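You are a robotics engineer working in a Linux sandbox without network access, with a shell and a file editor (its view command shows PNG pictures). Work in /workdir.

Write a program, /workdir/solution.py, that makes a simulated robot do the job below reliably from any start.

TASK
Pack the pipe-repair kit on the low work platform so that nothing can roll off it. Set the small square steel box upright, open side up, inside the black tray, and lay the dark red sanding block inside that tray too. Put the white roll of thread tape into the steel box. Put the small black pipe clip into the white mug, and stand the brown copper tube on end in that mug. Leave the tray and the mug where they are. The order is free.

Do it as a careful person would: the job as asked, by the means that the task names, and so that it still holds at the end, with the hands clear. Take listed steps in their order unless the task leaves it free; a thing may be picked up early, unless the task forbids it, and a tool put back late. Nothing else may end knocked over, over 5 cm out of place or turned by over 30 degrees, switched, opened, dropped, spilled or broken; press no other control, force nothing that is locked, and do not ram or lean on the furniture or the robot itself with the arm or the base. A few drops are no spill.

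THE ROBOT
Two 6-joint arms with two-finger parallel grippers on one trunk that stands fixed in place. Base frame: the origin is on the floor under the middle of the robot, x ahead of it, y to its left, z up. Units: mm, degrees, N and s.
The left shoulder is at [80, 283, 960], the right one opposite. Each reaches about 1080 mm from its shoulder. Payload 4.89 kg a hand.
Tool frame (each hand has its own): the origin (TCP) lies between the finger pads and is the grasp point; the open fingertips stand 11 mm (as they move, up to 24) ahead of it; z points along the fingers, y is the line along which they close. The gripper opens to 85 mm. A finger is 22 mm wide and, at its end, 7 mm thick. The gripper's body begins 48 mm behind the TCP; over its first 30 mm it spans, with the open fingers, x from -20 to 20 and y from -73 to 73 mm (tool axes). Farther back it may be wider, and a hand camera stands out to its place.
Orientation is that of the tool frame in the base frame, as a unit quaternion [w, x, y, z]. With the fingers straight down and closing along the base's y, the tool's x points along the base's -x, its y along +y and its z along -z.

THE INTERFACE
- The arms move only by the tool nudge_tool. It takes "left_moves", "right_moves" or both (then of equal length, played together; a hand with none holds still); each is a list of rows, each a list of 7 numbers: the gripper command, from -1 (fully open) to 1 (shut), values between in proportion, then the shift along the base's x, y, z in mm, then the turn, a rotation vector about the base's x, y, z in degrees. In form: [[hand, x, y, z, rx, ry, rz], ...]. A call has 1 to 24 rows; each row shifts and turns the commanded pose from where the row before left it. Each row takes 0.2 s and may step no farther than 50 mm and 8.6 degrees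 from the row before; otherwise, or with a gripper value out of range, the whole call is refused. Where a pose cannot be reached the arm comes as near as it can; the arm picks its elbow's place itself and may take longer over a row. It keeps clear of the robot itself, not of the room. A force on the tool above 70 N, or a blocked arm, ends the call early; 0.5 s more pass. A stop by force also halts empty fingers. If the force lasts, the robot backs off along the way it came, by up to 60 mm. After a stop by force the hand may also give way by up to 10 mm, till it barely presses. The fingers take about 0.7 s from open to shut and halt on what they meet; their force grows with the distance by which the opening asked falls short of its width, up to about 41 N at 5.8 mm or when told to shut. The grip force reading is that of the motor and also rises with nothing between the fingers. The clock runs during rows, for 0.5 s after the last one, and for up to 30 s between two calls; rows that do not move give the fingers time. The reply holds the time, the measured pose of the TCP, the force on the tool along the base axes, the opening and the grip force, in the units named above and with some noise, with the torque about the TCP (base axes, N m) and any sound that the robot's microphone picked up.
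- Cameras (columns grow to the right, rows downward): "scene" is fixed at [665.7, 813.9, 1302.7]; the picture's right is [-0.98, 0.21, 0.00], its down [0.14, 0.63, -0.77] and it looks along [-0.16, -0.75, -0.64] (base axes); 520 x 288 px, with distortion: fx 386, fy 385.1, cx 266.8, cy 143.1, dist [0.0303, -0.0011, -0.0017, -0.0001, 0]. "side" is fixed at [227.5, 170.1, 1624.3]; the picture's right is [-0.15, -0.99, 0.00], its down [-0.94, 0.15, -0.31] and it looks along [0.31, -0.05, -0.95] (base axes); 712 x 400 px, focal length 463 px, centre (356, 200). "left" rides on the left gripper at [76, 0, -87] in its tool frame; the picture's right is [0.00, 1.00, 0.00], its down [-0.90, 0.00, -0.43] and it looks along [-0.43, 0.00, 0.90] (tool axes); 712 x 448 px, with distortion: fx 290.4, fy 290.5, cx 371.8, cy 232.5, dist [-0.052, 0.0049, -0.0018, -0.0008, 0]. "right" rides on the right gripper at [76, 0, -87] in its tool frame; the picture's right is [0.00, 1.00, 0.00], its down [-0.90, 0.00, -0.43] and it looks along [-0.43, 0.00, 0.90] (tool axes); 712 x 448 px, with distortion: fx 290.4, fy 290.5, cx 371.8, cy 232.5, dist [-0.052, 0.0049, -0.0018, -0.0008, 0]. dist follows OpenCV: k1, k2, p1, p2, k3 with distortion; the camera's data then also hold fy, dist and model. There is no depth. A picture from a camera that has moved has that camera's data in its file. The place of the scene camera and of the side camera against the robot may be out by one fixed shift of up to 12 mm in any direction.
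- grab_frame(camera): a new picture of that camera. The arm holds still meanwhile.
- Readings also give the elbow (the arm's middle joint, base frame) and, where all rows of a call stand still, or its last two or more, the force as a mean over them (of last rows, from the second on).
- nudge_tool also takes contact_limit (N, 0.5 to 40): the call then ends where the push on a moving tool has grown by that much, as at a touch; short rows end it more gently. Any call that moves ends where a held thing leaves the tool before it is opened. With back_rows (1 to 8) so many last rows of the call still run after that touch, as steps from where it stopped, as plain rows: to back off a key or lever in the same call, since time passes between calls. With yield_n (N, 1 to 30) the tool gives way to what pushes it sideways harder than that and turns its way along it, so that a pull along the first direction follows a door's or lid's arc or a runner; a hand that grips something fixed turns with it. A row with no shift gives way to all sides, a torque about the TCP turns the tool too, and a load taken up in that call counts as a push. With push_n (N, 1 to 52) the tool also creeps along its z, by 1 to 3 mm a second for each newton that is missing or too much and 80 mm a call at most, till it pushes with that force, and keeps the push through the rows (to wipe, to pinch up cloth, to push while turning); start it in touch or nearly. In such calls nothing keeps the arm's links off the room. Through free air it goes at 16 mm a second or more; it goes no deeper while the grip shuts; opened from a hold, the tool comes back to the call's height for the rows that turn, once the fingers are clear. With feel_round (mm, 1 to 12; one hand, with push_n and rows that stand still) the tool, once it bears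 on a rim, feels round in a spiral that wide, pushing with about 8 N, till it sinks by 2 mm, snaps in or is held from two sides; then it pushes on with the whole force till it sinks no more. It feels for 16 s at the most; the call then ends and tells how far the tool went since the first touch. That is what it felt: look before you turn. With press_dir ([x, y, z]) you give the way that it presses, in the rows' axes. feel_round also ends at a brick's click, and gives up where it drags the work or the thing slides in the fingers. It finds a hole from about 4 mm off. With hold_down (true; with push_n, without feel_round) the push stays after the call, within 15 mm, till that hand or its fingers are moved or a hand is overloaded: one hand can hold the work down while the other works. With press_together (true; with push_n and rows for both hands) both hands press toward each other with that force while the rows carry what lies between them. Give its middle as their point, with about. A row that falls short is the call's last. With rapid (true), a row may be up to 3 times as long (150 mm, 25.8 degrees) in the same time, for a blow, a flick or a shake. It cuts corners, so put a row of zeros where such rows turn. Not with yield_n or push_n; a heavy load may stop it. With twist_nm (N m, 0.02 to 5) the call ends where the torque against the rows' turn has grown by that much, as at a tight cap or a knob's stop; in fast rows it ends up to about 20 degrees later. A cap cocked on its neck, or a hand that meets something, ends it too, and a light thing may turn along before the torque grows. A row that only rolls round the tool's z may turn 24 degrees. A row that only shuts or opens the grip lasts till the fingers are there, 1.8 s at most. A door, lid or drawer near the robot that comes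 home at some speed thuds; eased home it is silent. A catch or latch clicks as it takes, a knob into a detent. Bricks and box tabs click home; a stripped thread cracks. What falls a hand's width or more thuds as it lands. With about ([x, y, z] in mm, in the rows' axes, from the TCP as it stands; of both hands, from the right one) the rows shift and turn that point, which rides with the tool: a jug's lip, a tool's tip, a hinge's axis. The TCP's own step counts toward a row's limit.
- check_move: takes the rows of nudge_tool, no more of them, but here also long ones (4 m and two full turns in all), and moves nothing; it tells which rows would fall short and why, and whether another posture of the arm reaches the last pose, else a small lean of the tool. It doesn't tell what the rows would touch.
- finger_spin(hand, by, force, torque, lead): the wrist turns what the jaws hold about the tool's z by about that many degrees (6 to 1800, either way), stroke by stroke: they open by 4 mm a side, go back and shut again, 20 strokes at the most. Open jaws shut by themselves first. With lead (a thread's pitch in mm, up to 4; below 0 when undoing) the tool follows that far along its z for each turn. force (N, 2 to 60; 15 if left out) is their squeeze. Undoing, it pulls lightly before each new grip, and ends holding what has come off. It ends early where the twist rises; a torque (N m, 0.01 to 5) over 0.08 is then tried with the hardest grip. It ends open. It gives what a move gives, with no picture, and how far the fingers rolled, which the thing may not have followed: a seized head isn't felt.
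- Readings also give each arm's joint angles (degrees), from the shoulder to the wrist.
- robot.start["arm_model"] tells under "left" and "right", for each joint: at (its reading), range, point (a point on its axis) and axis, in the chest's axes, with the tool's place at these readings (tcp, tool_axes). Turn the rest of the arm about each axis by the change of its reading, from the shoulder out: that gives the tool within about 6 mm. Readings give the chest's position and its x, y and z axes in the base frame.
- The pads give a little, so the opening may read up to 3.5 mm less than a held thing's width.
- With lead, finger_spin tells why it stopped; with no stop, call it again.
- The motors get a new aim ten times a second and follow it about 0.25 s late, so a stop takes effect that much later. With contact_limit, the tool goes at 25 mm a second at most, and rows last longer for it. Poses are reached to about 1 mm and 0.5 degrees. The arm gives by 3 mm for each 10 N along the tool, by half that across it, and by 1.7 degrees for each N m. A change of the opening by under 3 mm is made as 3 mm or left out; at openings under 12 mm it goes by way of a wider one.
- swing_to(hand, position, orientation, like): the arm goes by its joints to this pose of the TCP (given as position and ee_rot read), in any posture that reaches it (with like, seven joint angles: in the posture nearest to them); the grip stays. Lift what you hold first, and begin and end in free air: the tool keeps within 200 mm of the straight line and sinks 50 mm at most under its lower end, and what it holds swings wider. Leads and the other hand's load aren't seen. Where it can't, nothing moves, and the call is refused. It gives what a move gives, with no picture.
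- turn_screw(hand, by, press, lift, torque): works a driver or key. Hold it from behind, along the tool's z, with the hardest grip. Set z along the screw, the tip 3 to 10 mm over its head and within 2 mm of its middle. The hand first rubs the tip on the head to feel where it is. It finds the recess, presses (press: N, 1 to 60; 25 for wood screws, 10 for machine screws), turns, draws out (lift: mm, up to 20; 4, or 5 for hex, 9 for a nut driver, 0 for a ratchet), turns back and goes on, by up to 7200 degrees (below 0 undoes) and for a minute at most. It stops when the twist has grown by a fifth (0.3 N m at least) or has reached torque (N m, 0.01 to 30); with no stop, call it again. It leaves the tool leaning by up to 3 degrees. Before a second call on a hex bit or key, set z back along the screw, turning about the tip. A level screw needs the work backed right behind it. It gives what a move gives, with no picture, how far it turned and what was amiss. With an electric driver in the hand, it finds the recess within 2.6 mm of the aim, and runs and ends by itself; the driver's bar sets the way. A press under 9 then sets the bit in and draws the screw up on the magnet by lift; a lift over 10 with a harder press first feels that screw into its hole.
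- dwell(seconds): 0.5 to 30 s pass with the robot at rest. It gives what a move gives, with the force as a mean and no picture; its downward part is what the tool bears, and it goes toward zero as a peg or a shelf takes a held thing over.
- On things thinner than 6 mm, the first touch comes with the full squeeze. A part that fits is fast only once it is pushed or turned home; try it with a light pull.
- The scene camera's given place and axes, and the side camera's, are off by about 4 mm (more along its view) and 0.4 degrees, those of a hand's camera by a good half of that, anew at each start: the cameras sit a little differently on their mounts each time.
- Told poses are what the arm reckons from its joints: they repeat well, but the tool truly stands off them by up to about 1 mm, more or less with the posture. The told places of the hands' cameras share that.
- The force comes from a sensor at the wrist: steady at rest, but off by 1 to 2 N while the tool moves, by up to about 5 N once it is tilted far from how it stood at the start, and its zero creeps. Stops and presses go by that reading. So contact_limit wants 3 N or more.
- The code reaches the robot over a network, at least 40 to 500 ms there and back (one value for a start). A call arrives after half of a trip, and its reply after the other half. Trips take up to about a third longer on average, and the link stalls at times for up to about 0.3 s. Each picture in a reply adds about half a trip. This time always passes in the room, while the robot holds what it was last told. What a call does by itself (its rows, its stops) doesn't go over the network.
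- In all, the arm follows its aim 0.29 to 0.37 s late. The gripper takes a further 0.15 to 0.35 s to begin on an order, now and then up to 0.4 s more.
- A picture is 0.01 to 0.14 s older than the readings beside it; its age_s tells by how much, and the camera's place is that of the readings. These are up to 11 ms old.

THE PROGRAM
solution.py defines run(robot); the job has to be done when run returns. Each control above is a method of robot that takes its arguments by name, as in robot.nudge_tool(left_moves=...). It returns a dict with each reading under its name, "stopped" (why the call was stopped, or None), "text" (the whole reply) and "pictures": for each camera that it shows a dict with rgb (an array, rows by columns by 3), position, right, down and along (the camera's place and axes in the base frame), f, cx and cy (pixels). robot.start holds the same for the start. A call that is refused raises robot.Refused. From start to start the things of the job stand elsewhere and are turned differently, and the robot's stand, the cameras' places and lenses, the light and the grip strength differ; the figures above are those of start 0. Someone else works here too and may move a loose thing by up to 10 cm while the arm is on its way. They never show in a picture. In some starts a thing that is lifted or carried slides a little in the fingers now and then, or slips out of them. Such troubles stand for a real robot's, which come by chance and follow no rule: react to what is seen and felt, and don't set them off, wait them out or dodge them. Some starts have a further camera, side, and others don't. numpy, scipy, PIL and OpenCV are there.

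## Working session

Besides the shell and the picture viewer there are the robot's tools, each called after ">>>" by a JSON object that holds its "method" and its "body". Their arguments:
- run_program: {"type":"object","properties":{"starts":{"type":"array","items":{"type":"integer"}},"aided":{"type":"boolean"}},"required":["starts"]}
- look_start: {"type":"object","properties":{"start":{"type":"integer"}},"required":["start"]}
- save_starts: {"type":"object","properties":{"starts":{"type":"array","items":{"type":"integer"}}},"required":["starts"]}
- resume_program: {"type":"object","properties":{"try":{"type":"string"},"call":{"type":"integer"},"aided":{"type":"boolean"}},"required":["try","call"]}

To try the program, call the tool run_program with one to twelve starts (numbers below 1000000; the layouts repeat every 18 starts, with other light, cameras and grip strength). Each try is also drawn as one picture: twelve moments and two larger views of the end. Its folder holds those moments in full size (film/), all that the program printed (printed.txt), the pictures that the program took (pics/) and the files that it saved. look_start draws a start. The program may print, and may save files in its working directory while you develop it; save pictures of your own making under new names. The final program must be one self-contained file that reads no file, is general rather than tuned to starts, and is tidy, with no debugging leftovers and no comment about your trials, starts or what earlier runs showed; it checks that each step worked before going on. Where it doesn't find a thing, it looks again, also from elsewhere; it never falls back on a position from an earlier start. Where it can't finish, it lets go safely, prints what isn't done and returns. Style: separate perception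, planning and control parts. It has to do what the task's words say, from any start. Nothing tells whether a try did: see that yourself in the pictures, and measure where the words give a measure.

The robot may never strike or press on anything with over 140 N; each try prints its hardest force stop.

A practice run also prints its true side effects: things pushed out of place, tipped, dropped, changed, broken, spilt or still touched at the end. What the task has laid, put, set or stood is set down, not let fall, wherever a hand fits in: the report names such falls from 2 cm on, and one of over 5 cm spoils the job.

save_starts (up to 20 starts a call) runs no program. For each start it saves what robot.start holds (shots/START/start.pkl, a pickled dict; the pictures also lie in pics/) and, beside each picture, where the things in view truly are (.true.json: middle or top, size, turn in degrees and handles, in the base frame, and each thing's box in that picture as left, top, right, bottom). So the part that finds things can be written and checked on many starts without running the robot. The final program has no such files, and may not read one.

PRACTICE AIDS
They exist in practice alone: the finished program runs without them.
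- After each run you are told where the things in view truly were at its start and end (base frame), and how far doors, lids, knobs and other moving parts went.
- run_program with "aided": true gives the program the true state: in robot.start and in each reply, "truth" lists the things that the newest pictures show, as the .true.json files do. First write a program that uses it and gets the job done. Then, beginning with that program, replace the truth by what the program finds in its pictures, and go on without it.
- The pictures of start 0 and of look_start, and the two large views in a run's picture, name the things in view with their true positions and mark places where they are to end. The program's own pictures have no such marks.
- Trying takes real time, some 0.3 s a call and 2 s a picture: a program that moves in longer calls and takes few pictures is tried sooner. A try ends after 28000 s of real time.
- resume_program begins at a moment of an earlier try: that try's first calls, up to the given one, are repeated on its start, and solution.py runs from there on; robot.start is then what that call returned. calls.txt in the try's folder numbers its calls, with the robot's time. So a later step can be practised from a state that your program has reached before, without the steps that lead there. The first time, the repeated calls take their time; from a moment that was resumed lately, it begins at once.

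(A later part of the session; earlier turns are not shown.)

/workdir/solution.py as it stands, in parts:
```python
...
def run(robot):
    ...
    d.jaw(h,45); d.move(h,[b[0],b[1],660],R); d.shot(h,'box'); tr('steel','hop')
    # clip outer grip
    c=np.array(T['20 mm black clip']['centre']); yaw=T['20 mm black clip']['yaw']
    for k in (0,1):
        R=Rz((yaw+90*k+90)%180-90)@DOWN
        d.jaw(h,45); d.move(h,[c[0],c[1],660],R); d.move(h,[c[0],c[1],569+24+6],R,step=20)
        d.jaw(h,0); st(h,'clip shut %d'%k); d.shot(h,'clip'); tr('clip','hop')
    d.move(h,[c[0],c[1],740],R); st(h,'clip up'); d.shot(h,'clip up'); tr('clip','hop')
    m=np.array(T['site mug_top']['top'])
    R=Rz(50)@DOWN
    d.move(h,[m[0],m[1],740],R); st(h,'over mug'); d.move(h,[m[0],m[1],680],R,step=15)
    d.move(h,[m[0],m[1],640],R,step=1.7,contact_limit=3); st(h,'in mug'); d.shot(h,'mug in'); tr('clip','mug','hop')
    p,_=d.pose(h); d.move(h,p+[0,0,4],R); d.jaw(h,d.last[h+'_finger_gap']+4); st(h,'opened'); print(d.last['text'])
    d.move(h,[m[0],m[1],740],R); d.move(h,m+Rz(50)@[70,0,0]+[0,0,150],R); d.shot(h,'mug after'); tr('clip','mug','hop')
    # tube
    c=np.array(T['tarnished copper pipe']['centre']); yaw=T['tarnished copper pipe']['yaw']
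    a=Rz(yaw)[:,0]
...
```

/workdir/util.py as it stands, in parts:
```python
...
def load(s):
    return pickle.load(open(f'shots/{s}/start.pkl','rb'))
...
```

View /workdir/view/a.jpg

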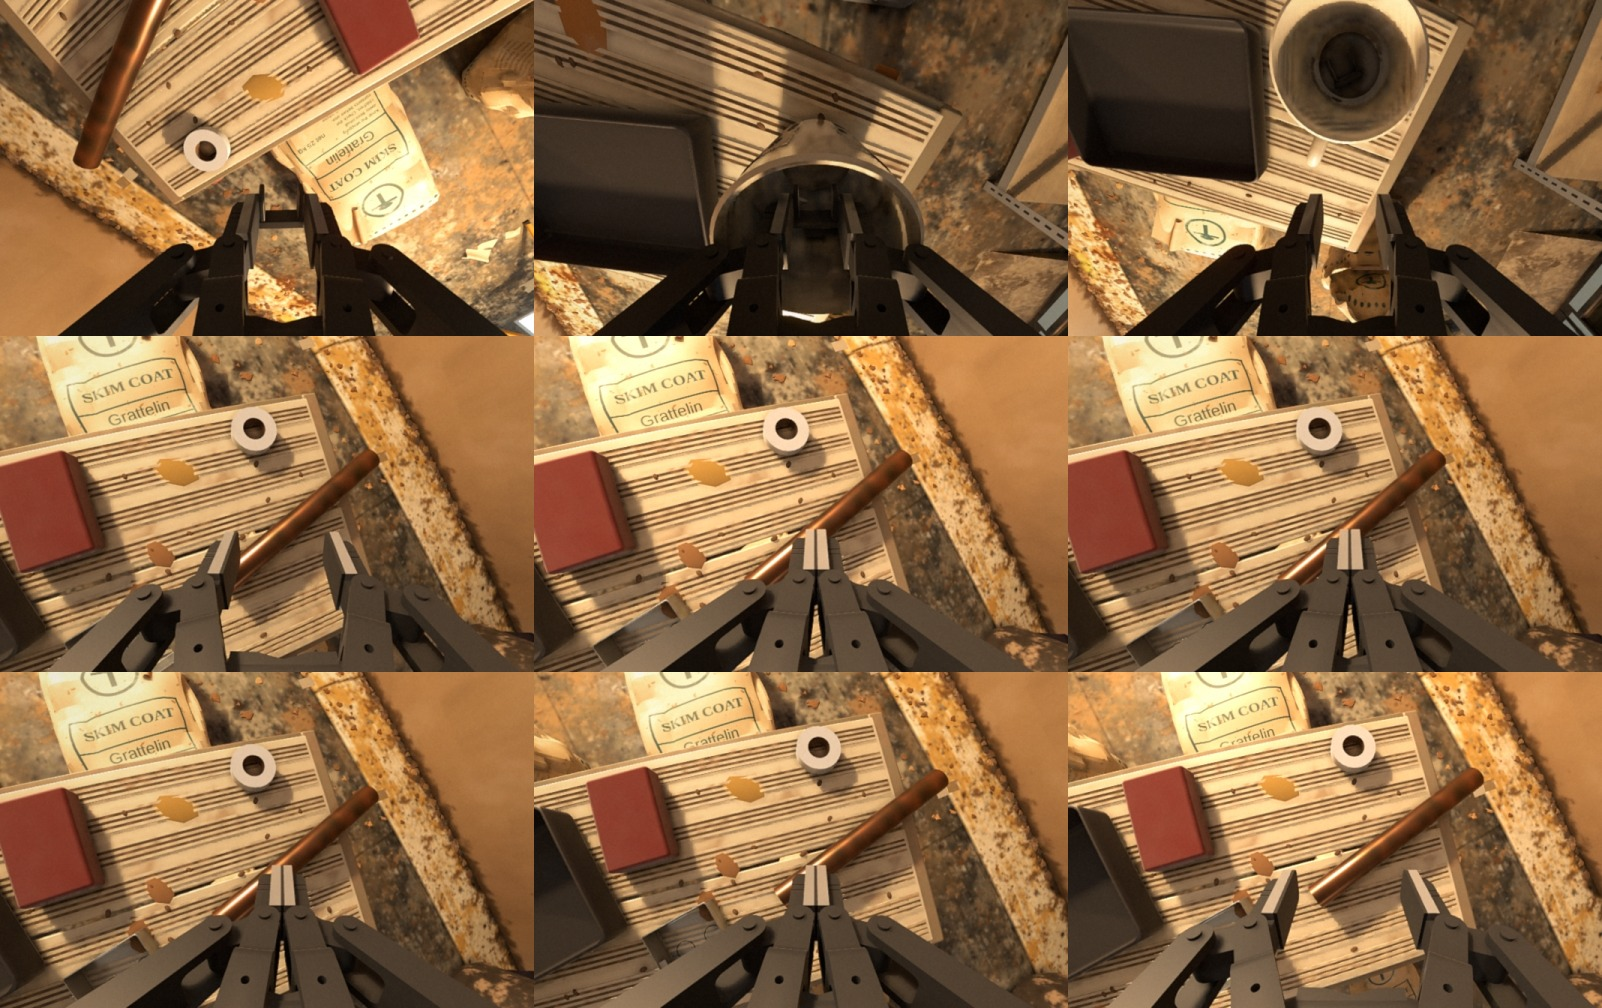

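```bash
mkdir -p /workdir/src && cd /workdir/src && cat > a_base.py <<'EOF'
"""Pack the pipe-repair kit: box and block into the tray, tape into the box, clip and tube into the mug.

The parts of this file are geometry, perception, planning, control and the job itself.
Lengths are in mm and angles in degrees. Poses are 4 x 4 matrices in the base frame, and the
pose of a thing is that of the middle of its body.
"""
import itertools
from collections import namedtuple

import cv2
import numpy as np
from scipy import ndimage
from scipy.spatial.transform import Rotation

# ======================================================================================
# The kit and the gripper
# ======================================================================================

SIZE = {
    "tray": np.array([200.0, 150.0, 35.0]),
    "mug": np.array([86.0, 86.0, 105.0]),
    "box": np.array([72.0, 72.0, 25.0]),
    "block": np.array([100.0, 65.0, 25.0]),
    "tape": np.array([52.0, 52.0, 16.0]),
    "clip": np.array([28.0, 26.0, 12.0]),
    "tube": np.array([240.0, 27.5, 27.5]),
}
FLOOR = {"tray": 4.0, "box": 3.0, "mug": 6.0}   # thickness of the containers' bottoms
TRAY_WALL = 3.0
TAPE_HOLE = 25.0
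MUG_FLOOR_RADIUS = 31.0
MUG_HANDLE_REACH = 83.0

FULL_GAP = 85.0
PAD_WIDTH, PAD_THICKNESS = 22.0, 8.0


def tip_reach(gap):
    """How far the fingertips stand ahead of the TCP: they swing on links as the jaws shut."""
    def link(opening):
        return np.sqrt(57.5 ** 2 - (opening / 2 - 5.7) ** 2)
    return 11.0 + link(gap) - link(FULL_GAP)


class Trouble(Exception):
    """A step did not go as planned; the scene has to be looked at afresh."""


# ======================================================================================
# Geometry
# ======================================================================================

UP = np.array([0.0, 0.0, 1.0])
FINGERS_DOWN = np.diag([-1.0, 1.0, -1.0, 1.0])


def unit(v):
    return v / np.maximum(np.linalg.norm(v, axis=-1, keepdims=True), 1e-9)


def wrap(angle, period=360.0):
    return (angle + period / 2) % period - period / 2


def shift(x=0.0, y=0.0, z=0.0):
    pose = np.eye(4)
    pose[:3, 3] = x, y, z
    return pose


def turn(x=0.0, y=0.0, z=0.0):
    """The pose turned by this rotation vector."""
    pose = np.eye(4)
    pose[:3, :3] = Rotation.from_rotvec([x, y, z], degrees=True).as_matrix()
    return pose


def motions(vectors):
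    """Poses from rows of shift and rotation vector."""
    poses = np.tile(np.eye(4), (len(vectors), 1, 1))
    poses[:, :3, :3] = Rotation.from_rotvec(vectors[:, 3:], degrees=True).as_matrix()
    poses[:, :3, 3] = vectors[:, :3]
    return poses


def inverse(pose):
    return np.linalg.inv(pose)


def apply(poses, points):
    """Points (n, 3) carried by one pose or by a stack of poses."""
    return points @ np.swapaxes(poses[..., :3, :3], -1, -2) + poses[..., None, :3, 3]


def rotation_between(a, b):
    return Rotation.from_matrix(b[:3, :3] @ a[:3, :3].T).as_rotvec(degrees=True)


def distance(a, b):
    return float(np.linalg.norm(a[:3, 3] - b[:3, 3]))


def heading(vector):
    return float(np.degrees(np.arctan2(vector[1], vector[0])))


def angle_between(a, b):
    return float(np.degrees(np.arccos(np.clip(unit(a) @ unit(b), -1.0, 1.0))))


def level(position, yaw):
    return shift(*position) @ turn(z=yaw)


def half_height(name, pose):
    """How far a thing reaches above and below its middle."""
    if name == "tube":
        slope = abs(pose[2, 0])
        return (slope * SIZE[name][0] + np.sqrt(max(1 - slope ** 2, 0.0)) * SIZE[name][1]) / 2
    if name in ("tape", "mug"):
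        slope = abs(pose[2, 2])
        return (slope * SIZE[name][2] + np.sqrt(max(1 - slope ** 2, 0.0)) * SIZE[name][0]) / 2
    return float(np.abs(pose[2, :3]) @ SIZE[name] / 2)

EOF
cat > c_arm.py <<'EOF'
# ======================================================================================
# Planning: what the arms can reach and what is in their way
# ======================================================================================

ArmState = namedtuple("ArmState", "spare roll links")
Load = namedtuple("Load", "name in_tool")


class Arm:
    """Closed-form kinematics of one arm in its elbow-up posture."""

    ROLL_LIMIT = 168.0
    SIDE_TILT_LIMIT = 62.0     # keeps the wrist away from its singular posture

    def __init__(self, model, chest):
        point = np.array(model["point"]) + chest
        tcp, tool_z = np.array(model["tcp"]) + chest, np.array(model["tool_axes"][2])
        across = np.array(model["axis"][1])

        def length(a, b):
            return np.linalg.norm(np.cross(b - a, across))

        self.shoulder = point[0]
        self.upper, self.fore = length(point[1], point[3]), length(point[3], point[4])
        self.tool = (tcp - point[5]) @ tool_z
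        wrist = tcp - self.tool * tool_z
        self.side = (wrist - self.shoulder) @ across
        self.knuckle = length(point[4], wrist)

    def solve(self, poses):
        """For each pose: the spare reach (negative where a limit is passed), the wrist's roll
        and points on the lower links."""
        y, z = poses[:, :3, 1], poses[:, :3, 2]
        wrist = poses[:, :3, 3] - self.tool * z
        rel = wrist - self.shoulder
        radius = np.maximum(np.hypot(rel[:, 0], rel[:, 1]), abs(self.side) + 1)
        azimuth = np.arctan2(rel[:, 1], rel[:, 0]) - np.arcsin(self.side / radius)
        across = np.stack([-np.sin(azimuth), np.cos(azimuth), 0 * azimuth], -1)
        knuckle_axis = unit(np.cross(z, across))
        knuckle = wrist - self.knuckle * knuckle_axis
        fore_end = knuckle - self.side * across
        span = fore_end - self.shoulder
        stretch = np.linalg.norm(span, axis=-1)
        zero = np.cross(knuckle_axis, z)
        roll = np.degrees(np.arctan2((np.cross(zero, y) * z).sum(-1), (zero * y).sum(-1)))
        side_tilt = np.degrees(np.arcsin(np.clip((z * across).sum(-1), -1, 1)))
        spare = np.min([self.upper + self.fore - 8 - stretch, stretch - 260,
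                        2 * (self.ROLL_LIMIT - np.abs(roll)),
                        2 * (self.SIDE_TILT_LIMIT - np.abs(side_tilt))], axis=0)
        links = np.stack([wrist, knuckle, (knuckle + fore_end) / 2, fore_end,
                          fore_end - 100 * unit(span)], 1)
        return ArmState(spare, roll, links)

    def line(self, start, goal, fractions):
        """Poses on the straight way to a goal; the tool rolls the way round that its wrist allows."""
        z0, z1 = start[:3, 2], goal[:3, 2]
        swing = unit(np.cross(z0, z1)) * angle_between(z0, z1)
        rest = inverse(turn(*swing) @ start) @ goal
        twist = heading(rest[:3, 0])
        rolls = self.solve(np.array([start, goal])).roll
        twist += 360 * round((rolls[1] - rolls[0] - twist) / 360)
        t = np.asarray(fractions, float)[:, None]
        poses = motions(t * np.r_[0, 0, 0, swing]) @ start @ motions(t * np.r_[0, 0, 0, 0, 0, twist])
        poses[:, :3, 3] = start[:3, 3] + t * (goal[:3, 3] - start[:3, 3])
        return poses

    def extent(self, start, goal):
        """The length of that way and the angle turned on it."""
        poses = self.line(start, goal, np.linspace(0, 1, 5))
        angle = sum(np.linalg.norm(rotation_between(a, b)) for a, b in zip(poses, poses[1:]))
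        return distance(start, goal), angle

    def sweep(self, waypoints):
        """Closely spaced poses along a path."""
        parts = []
        for start, goal in zip(waypoints, waypoints[1:]):
            length, angle = self.extent(start, goal)
            parts.append(self.line(start, goal, np.linspace(0, 1, 2 + int(max(length / 15, angle / 6)))))
        return np.concatenate(parts)


def hand_spheres(gap):
    """The gripper with its camera as spheres (x, y, z, radius) in the tool frame."""
    tip, inner = tip_reach(gap), gap / 2
    outer = inner + PAD_THICKNESS
    profile = [(inner, tip), (outer, tip), (inner, tip - 10), (outer, tip - 10), (outer + 1, tip - 20),
               (inner + 18, tip - 32), (inner + 27, tip - 43), (inner + 32, tip - 52)]
    spheres = [(x, side * y, z, 0.0) for y, z in profile for side in (-1, 1)
               for x in np.linspace(-0.5, 0.5, 4) * PAD_WIDTH]
    spheres += [(0, y, -66, 22) for y in (-52, -26, 0, 26, 52)]
    spheres += [(0, side * (inner + 14), -42, 18) for side in (-1, 1)]
    spheres += [(0, 0, z, 45) for z in (-110, -150, -190)]
    spheres += [(52, 0, -105, 25), (80, -10, -100, 30), (80, 10, -100, 30)]
    return np.array(spheres, float)


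def load_spheres(load):
    """The thing in the hand as spheres in the tool frame."""
    half = SIZE[load.name] / 2
    if load.name == "tube":
        radius = half[1]
        points = np.linspace(radius - half[0], half[0] - radius, 16)[:, None] * [1.0, 0.0, 0.0]
    else:
        radius = 0.0
        rim = ring(half[0], 16) if load.name == "tape" else frame_points(half[0], half[1], 6)
        points = np.concatenate([rim + z * UP for z in (-half[2], half[2])] + [[-half[2] * UP]])
    return np.c_[apply(load.in_tool, points), np.full(len(points), radius)]


def ring(radius, count):
    angles = np.linspace(0, 2 * np.pi, count, endpoint=False)
    return radius * np.stack([np.cos(angles), np.sin(angles), 0 * angles], -1)


def frame_points(half_x, half_y, per_side):
    t = np.linspace(-1, 1, per_side)
    return np.array([p for s in t for e in (-1, 1) for p in ((s * half_x, e * half_y, 0), (e * half_x, s * half_y, 0))])


def cylinder_distance(radial, axial, radius, half_length):
    return box_distance(np.stack([radial, axial], -1), np.array([radius, half_length]))


def box_distance(points, half):
    beyond = np.abs(points) - half
    return np.linalg.norm(np.maximum(beyond, 0), axis=-1) + np.minimum(beyond.max(-1), 0)


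def surface_distance(name, pose, points):
    """Signed distance from points to a thing. The tray is hollow, and the mug may have its handle anywhere."""
    p = (points - pose[:3, 3]) @ pose[:3, :3]
    half = SIZE[name] / 2
    radial = np.hypot(p[..., 0], p[..., 1])
    if name == "tube":
        return cylinder_distance(np.hypot(p[..., 1], p[..., 2]), p[..., 0], half[1], half[0])
    if name == "tape":
        return cylinder_distance(radial, p[..., 2], half[0], half[2])
    if name == "mug":
        return np.minimum(cylinder_distance(radial, p[..., 2], half[0], half[2]),
                          cylinder_distance(radial, p[..., 2] + 4, MUG_HANDLE_REACH, half[2] - 8))
    if name == "tray":
        hollow = box_distance(p[..., :2], half[:2] - TRAY_WALL)
        return np.maximum(box_distance(p, half), -hollow)
    return box_distance(p, half)


def clearance(arm, poses, gap, things, load=None):
    """For each tool pose, the least distance from hand, wrist and load to the given things."""
    spheres = hand_spheres(gap)
    if load:
        spheres = np.concatenate([spheres, load_spheres(load)])
    links = arm.solve(poses).links
    centres = np.concatenate([apply(poses, spheres[:, :3]), links], 1)
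    radii = np.r_[spheres[:, 3], np.full(links.shape[1], 60.0)]
    least = np.full(len(poses), 999.0)
    for name, pose in things.items():
        least = np.minimum(least, (surface_distance(name, pose, centres) - radii).min(1))
    return least


def lowest_point(arm, poses, gap, load=None):
    """For each tool pose, the height of the lowest point of hand, wrist and load."""
    spheres = hand_spheres(gap)
    if load:
        spheres = np.concatenate([spheres, load_spheres(load)])
    hand = (apply(poses, spheres[:, :3])[..., 2] - spheres[:, 3]).min(1)
    return np.minimum(hand, arm.solve(poses).links[..., 2].min(1) - 60.0)


def at_height(pose, z):
    return shift(z=max(z - pose[2, 3], 0.0)) @ pose


def plan_route(arm, start, goal, gap, things, ground, load=None):
    """The lowest path up, across and down that stays in reach and clear of the things."""
    margin = 14.0
    low = max(start[2, 3], goal[2, 3])
    for rise, pull in itertools.product(range(-1, 18), (0.0, 50.0, 120.0)):
        a, b = (start, goal) if rise < 0 else (at_height(start, low + 20 * rise), at_height(goal, low + 20 * rise))
        across = [a, b]
        if pull:
            middle = arm.line(a, b, [0.5])[0]
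            across.insert(1, shift(*pull * unit((arm.shoulder - middle[:3, 3]) * [1, 1, 0])) @ middle)
        path = [start] + across + [goal]
        if arm.solve(arm.sweep(path)).spare.min() < min(arm.solve(start[None]).spare[0] - 2, -2):
            continue
        poses = arm.sweep(across)
        if (clearance(arm, poses, gap, things, load).min() > margin
                and lowest_point(arm, poses, gap, load).min() > ground + margin):
            return path[1:]
    return None


EOF
cat > e_ctl.py <<'EOF'
# ======================================================================================
# Control
# ======================================================================================

class Touched(Trouble):
    """A guarded move met something."""


class Rig:
    """The robot with its newest readings."""

    def __init__(self, robot):
        self.robot = robot
        self.readings = robot.start
        chest = np.array(robot.start["chest position"])
        self.hands = [Hand(self, side, Arm(robot.start["arm_model"][side], chest)) for side in ("left", "right")]

    def call(self, tool, **arguments):
        try:
            reply = getattr(self.robot, tool)(**arguments)
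        except self.robot.Refused as refusal:
            raise Trouble(f"{tool} was refused: {refusal}") from refusal
        if "left_position" in reply:
            self.readings = reply
        return reply


class Hand:
    """One arm with its gripper and camera."""

    MAX_ROWS, MAX_SHIFT, MAX_TURN = 24, 48.0, 8.2

    def __init__(self, rig, side, arm):
        self.rig, self.side, self.arm = rig, side, arm
        self.command = -1.0
        self.load = None
        self.mount = np.zeros(3)    # correction of the camera's told place, in the tool frame

    @property
    def pose(self):
        w, x, y, z = self.rig.readings[f"{self.side}_ee_rot"]
        pose = shift(*self.rig.readings[f"{self.side}_position"])
        pose[:3, :3] = Rotation.from_quat([x, y, z, w]).as_matrix()
        return pose

    @property
    def gap(self):
        return float(self.rig.readings[f"{self.side}_finger_gap"])

    def look(self):
        picture = self.rig.call("grab_frame", camera=self.side)["pictures"][self.side]
        return View(picture, self.pose, self.gap, self.mount, self.load)

    def set_gap(self, gap):
        self.command = float(np.clip(1 - 2 * gap / FULL_GAP, -1, 1))
        self._nudge([[self.command] + [0.0] * 6] * 3)

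    def move(self, waypoints, step=MAX_SHIFT, contact_limit=None):
        """Go along straight lines, gathering and losing speed gently; step is the most for one row."""
        poses = [self.pose]
        for goal in waypoints:
            length, angle = self.arm.extent(poses[-1], goal)
            count = int(np.ceil(max(length / step, angle / self.MAX_TURN, 1e-6)))
            speeds = np.r_[0.5, np.ones(count - 1), 0.5] if step > 12 and count > 1 else np.ones(count)
            if length > 0.15 or angle > 0.1:
                poses += list(self.arm.line(poses[-1], goal, np.cumsum(speeds) / speeds.sum()))
        rows = [[self.command, *(b - a)[:3, 3].tolist(), *rotation_between(a, b).tolist()]
                for a, b in zip(poses, poses[1:])]
        options = {"contact_limit": contact_limit} if contact_limit else {}
        for first in range(0, len(rows), self.MAX_ROWS):
            self._nudge(rows[first:first + self.MAX_ROWS], **options)
        if distance(self.pose, poses[-1]) > 6 or np.linalg.norm(rotation_between(self.pose, poses[-1])) > 3:
            raise Trouble(f"the {self.side} hand fell short of its aim")

    def _nudge(self, rows, **options):
        stopped = self.rig.call("nudge_tool", **{f"{self.side}_moves": rows}, **options)["stopped"]
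        if stopped and "as much as was asked" in stopped:
            raise Touched(f"the {self.side} hand met something")
        if stopped:
            raise Trouble(stopped)


EOF
cat > collect.py <<'EOF'
import pickle
class View:
    def __init__(s,picture,tool,gap,mount,load): s.d=dict(pic=picture,tool=tool,gap=gap)
NAMES={'steel back box':'box','abrasive block':'block','thread tape roll':'tape','20 mm black clip':'clip','tarnished copper pipe':'tube','patterned mug':'mug','paperwork tray':'tray'}
def run(robot):
    rig=Rig(robot); L,R=rig.hands; TR={}; shots=[]; raw={}
    def upd(rep):
        tr=rep.get('truth') or []
        for t in tr:
            raw[t['name']+('' if 'centre' in t else '_top')]=t
            if 'centre' in t and t['name'] in NAMES:
                n=NAMES[t['name']]; c=np.array(t['centre'],float)
                if n=='mug': c[:2]-=17.7*np.array([np.cos(np.radians(t['yaw'])),np.sin(np.radians(t['yaw']))])
                TR[n]=level(c,t['yaw'])
    upd(robot.start); call=rig.call
    def call2(tool,**a):
        rep=call(tool,**a); upd(rep); return rep
    rig.call=call2
    def shot(h,tag): v=h.look(); shots.append(dict(v.d,tag=tag,side=h.side,truth=dict(TR),raw=dict(raw)))
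    def go(h,goal):
        path=plan_route(h.arm,h.pose,goal,h.gap,TR,569)
        if path is None: print('no route',goal[:3,3]); return False
        h.move(path); return True
    park={L:level([420,520,930],0)@FINGERS_DOWN,R:level([480,-450,930],0)@FINGERS_DOWN}
    for h,pts in ((L,[(690,270),(510,230)]),(R,[(600,-150),(780,-170)])):
        for x,y in pts: go(h,level([x,y,930],0)@FINGERS_DOWN); shot(h,'over')
        go(h,park[h])
    c=np.mean([TR[n][:3,3] for n in ('box','block','tape','tray','mug','tube','clip') if n in TR],0)
    if 'hop-up platform' in raw: c=np.array(raw['hop-up platform']['centre']); yaw=raw['hop-up platform']['yaw']
    else: c=np.array([640,50,0.]); yaw=-60
    P=level([c[0],c[1],569],yaw+90)
    def views(h,target,D,base,ahead,tag,pref):
        best=None
        for H in (D,D+30,D+60,D+100):
            for yw in range(-180,180,15):
                T=level(target,yw)@shift(76-ahead*H,0,H-87)@FINGERS_DOWN
                ps=np.array([T@shift(y=-base/2),T@shift(y=base/2)])
                if h.arm.solve(ps).spare.min()<3 or clearance(h.arm,ps,85,TR).min()<20: continue
                s=abs(wrap(yw-pref))+(H-D)
                if best is None or s<best[0]: best=(s,ps)
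        if best is None: print('no view',tag); return
        for p in best[1]:
            if go(h,p): shot(h,tag)
    rng=np.random.default_rng(int(robot.start['left_position'][0]*10))
    for h,sts,names in ((L,[(280,-25),(95,25)],['mug','tray','box']),(R,[(-95,-25),(-280,25)],['block','tape','clip','tube'])):
        for u,v in sts:
            go(h,P@shift(v-10,u,380-87)@FINGERS_DOWN); shot(h,'survey')
        for n in names:
            top=TR[n][:3,3]+UP*SIZE[n][2]/2+np.r_[rng.uniform(-4,4,2),0]
            D,b,a={'mug':(180,50,.05),'tray':(300,110,.2),'tube':(280,110,.2),'clip':(160,70,.2)}.get(n,(190,80,.2))
            views(h,top,D,b,a,n,rng.uniform(-40,70))
            if n in('box','block','tape','clip','tube'):
                for yw in sorted(heading(TR[n][:3,0])+np.arange(-360,361,180 if n in('block','tube') else 90),key=lambda a:abs(a-20)):
                    T=level(top+[0,0,55],yw)@FINGERS_DOWN
                    if h.arm.solve(T[None]).spare[0]>2 and clearance(h.arm,T[None],85,TR)[0]>15:
                        if go(h,T): shot(h,'pre '+n)
                        break
        go(h,park[h])
    for s in shots:
        s['pic']=dict(s['pic']); s['pic']['png']=cv2.imencode('.png',s['pic'].pop('rgb'))[1]
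    pickle.dump(shots,open('shots.pkl','wb'))
EOF
cd .. && cat src/a_base.py src/c_arm.py src/e_ctl.py src/collect.py > solution.py && python3 -c "
from solution import *
from util import load
d=load(0)
for s in ('left','right'):
    a=Arm(d['arm_model'][s],np.array(d['chest position'])); print(vars(a))
    print(a.solve((shift(*d[s+'_position'])@FINGERS_DOWN)[None]))
"; df -h /workdir | tail -1
```

```text
{'shoulder': array([ 59.9, 420.1, 960.1]), 'upper': np.float64(425.01539286877124), 'fore': np.float64(392.01379653512146), 'tool': np.float64(242.03086000000002), 'side': np.float64(-134.02658797619418), 'knuckle': np.float64(99.96836887312415)}
ArmState(spare=array([124.]), roll=array([8.09988289]), links=array([[[ 553.7       ,  355.        , 1192.23086   ],
        [ 454.728921  ,  340.91453596, 1192.23086   ],
        [ 445.28680093,  407.25930169, 1192.23086   ],
        [ 435.84468085,  473.60406742, 1192.23086   ],
        [ 351.37484879,  461.5824062 , 1140.07410461]]]))
{'shoulder': array([  59.9, -419.9,  960.1]), 'upper': np.float64(424.9638186745034), 'fore': np.float64(392.02668464571707), 'tool': np.float64(242.05004), 'side': np.float64(134.05572246337118), 'knuckle': np.float64(99.97285273372513)}
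ArmState(spare=array([124.]), roll=array([16.98702442]), links=array([[[ 544.8       , -131.6       , 1212.75004   ],
        [ 449.18886847, -160.8075814 , 1212.75004   ],
        [ 468.77140172, -224.91108031, 1212.75004   ],
        [ 488.35393497, -289.01457922, 1212.75004   ],
        [ 405.05069363, -314.46230862, 1163.62791615]]]))
/dev/vda        252G  1.5G   80G   2% /
```

>>> {"method": "run_program", "body": {"starts": [0,1], "aided": true}}

```text
start 0: the program ran to its end; ended at 73 s after 58 calls; force stops 0; side effects: none; picture: runs/005_start0/film.png
truly, at the start (base frame, mm): steel back box middle [616.0, -11.0, 581.0], turned 120.0 degrees; tray top [600.0, 209.0, 573.0], turned 55.0 degrees; abrasive block middle [715.0, 54.0, 581.0], turned -45.0 degrees; thread tape roll middle [536.0, 44.0, 577.0], turned -65.0 degrees; steel back box top [616.0, -11.0, 572.0], turned 120.0 degrees; 20 mm black clip middle [794.0, 10.0, 575.0], turned 106.0 degrees; site mug top [484.0, 327.0, 575.0], turned 176.0 degrees; tarnished copper pipe middle [844.0, -139.0, 582.0], turned -98.0 degrees; patterned mug middle [466.0, 329.0, 622.0], turned 176.0 degrees; paperwork tray middle [600.0, 209.0, 586.0], turned 55.0 degrees
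truly, at the end (base frame, mm): steel back box middle [616.0, -11.0, 581.0], turned 120.0 degrees; tray top [600.0, 209.0, 573.0], turned 55.0 degrees; abrasive block middle [715.0, 54.0, 581.0], turned -45.0 degrees; thread tape roll middle [536.0, 44.0, 577.0], turned -65.0 degrees; steel back box top [616.0, -11.0, 572.0], turned 120.0 degrees; 20 mm black clip middle [794.0, 10.0, 575.0], turned 106.0 degrees; site mug top [484.0, 327.0, 575.0], turned 176.0 degrees; tarnished copper pipe middle [844.0, -139.0, 582.0], turned -98.0 degrees; patterned mug middle [466.0, 329.0, 622.0], turned 176.0 degrees

start 1: the program ran to its end; ended at 93 s after 58 calls; force stops 0; side effects: none; picture: runs/005_start1/film.png
truly, at the start (base frame, mm): steel back box middle [637.0, -54.0, 581.0], turned 25.0 degrees; tray top [679.0, 204.0, 573.0], turned 51.0 degrees; abrasive block middle [806.0, -10.0, 581.0], turned 41.0 degrees; thread tape roll middle [694.0, -142.0, 577.0], turned -45.0 degrees; steel back box top [637.0, -54.0, 572.0], turned 25.0 degrees; 20 mm black clip middle [878.0, -148.0, 575.0], turned 6.0 degrees; site mug top [491.0, 299.0, 575.0], turned -103.0 degrees; tarnished copper pipe middle [812.0, -160.0, 582.0], turned -45.0 degrees; patterned mug middle [487.0, 281.0, 622.0], turned -103.0 degrees; paperwork tray middle [679.0, 204.0, 586.0], turned 51.0 degrees
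truly, at the end (base frame, mm): steel back box middle [674.0, 7.0, 581.0], turned 29.0 degrees; tray top [679.0, 204.0, 573.0], turned 51.0 degrees; abrasive block middle [806.0, -10.0, 581.0], turned 41.0 degrees; thread tape roll middle [694.0, -142.0, 577.0], turned -45.0 degrees; steel back box top [674.0, 7.0, 572.0], turned 29.0 degrees; 20 mm black clip middle [878.0, -148.0, 575.0], turned 6.0 degrees; site mug top [491.0, 299.0, 575.0], turned -103.0 degrees; tarnished copper pipe middle [812.0, -160.0, 582.0], turned -45.0 degrees; patterned mug middle [487.0, 281.0, 622.0], turned -103.0 degrees
```

```bash
cd /workdir; cat runs/005_start*/printed.txt; cat >> util.py <<'EOF'
def shots(path):
    S=pickle.load(open(path+'/shots.pkl','rb'))
    for s in S:
        if 'png' in s['pic']: s['pic']['rgb']=cv2.imdecode(s['pic'].pop('png'),1)
        if 'raw' in s and 'site mug_top' in s['raw'] and 'mug' in s['truth']:
            s['truth']['mug']=s['truth']['mug'].copy(); s['truth']['mug'][:2,3]=s['raw']['site mug_top']['top'][:2]
    return S
def sheet(ims,cols,w=400,name='view/a.jpg',labels=None):
    out=[]
    for i,im in enumerate(ims):
        if im.ndim==2: im=np.dstack([im]*3)
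        if im.dtype!=np.uint8: im=np.clip(im*255,0,255).astype(np.uint8)
        im=cv2.resize(im,(w,int(round(im.shape[0]*w/im.shape[1]))),interpolation=cv2.INTER_AREA if im.shape[1]>w else cv2.INTER_CUBIC).copy()
        if labels: cv2.putText(im,str(labels[i]),(3,14),0,0.45,(0,255,0),1)
        out.append(im)
    H=max(o.shape[0] for o in out); out=[np.pad(o,((0,H-o.shape[0]),(0,0),(0,0))) for o in out]
    while len(out)%cols: out.append(out[0]*0)
    cv2.imwrite(name,np.vstack([np.hstack(out[i:i+cols]) for i in range(0,len(out),cols)])[...,::-1],[1,90])
EOF
python3 -c "
from util import *
S=shots('runs/005_start1')
print([ (s['tag'],s['truth']['box'][:2,3].tolist()) for s in S])
sheet([s['pic']['rgb'] for s in S],5,320,labels=[s['tag'] for s in S])
"
```

```text
[('over', [637.0, -54.0]), ('over', [637.0, -54.0]), ('over', [637.0, -54.0]), ('over', [637.0, -54.0]), ('survey', [637.0, -54.0]), ('survey', [637.0, -54.0]), ('mug', [637.0, -54.0]), ('mug', [637.0, -54.0]), ('tray', [637.0, -54.0]), ('tray', [637.0, -54.0]), ('box', [637.0, -54.0]), ('box', [637.0, -54.0]), ('pre box', [674.0, 7.0]), ('survey', [674.0, 7.0]), ('survey', [674.0, 7.0]), ('block', [674.0, 7.0]), ('block', [674.0, 7.0]), ('pre block', [674.0, 7.0]), ('tape', [674.0, 7.0]), ('tape', [674.0, 7.0]), ('pre tape', [674.0, 7.0]), ('clip', [674.0, 7.0]), ('clip', [674.0, 7.0]), ('pre clip', [674.0, 7.0]), ('tube', [674.0, 7.0]), ('tube', [674.0, 7.0]), ('pre tube', [674.0, 7.0])]
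```

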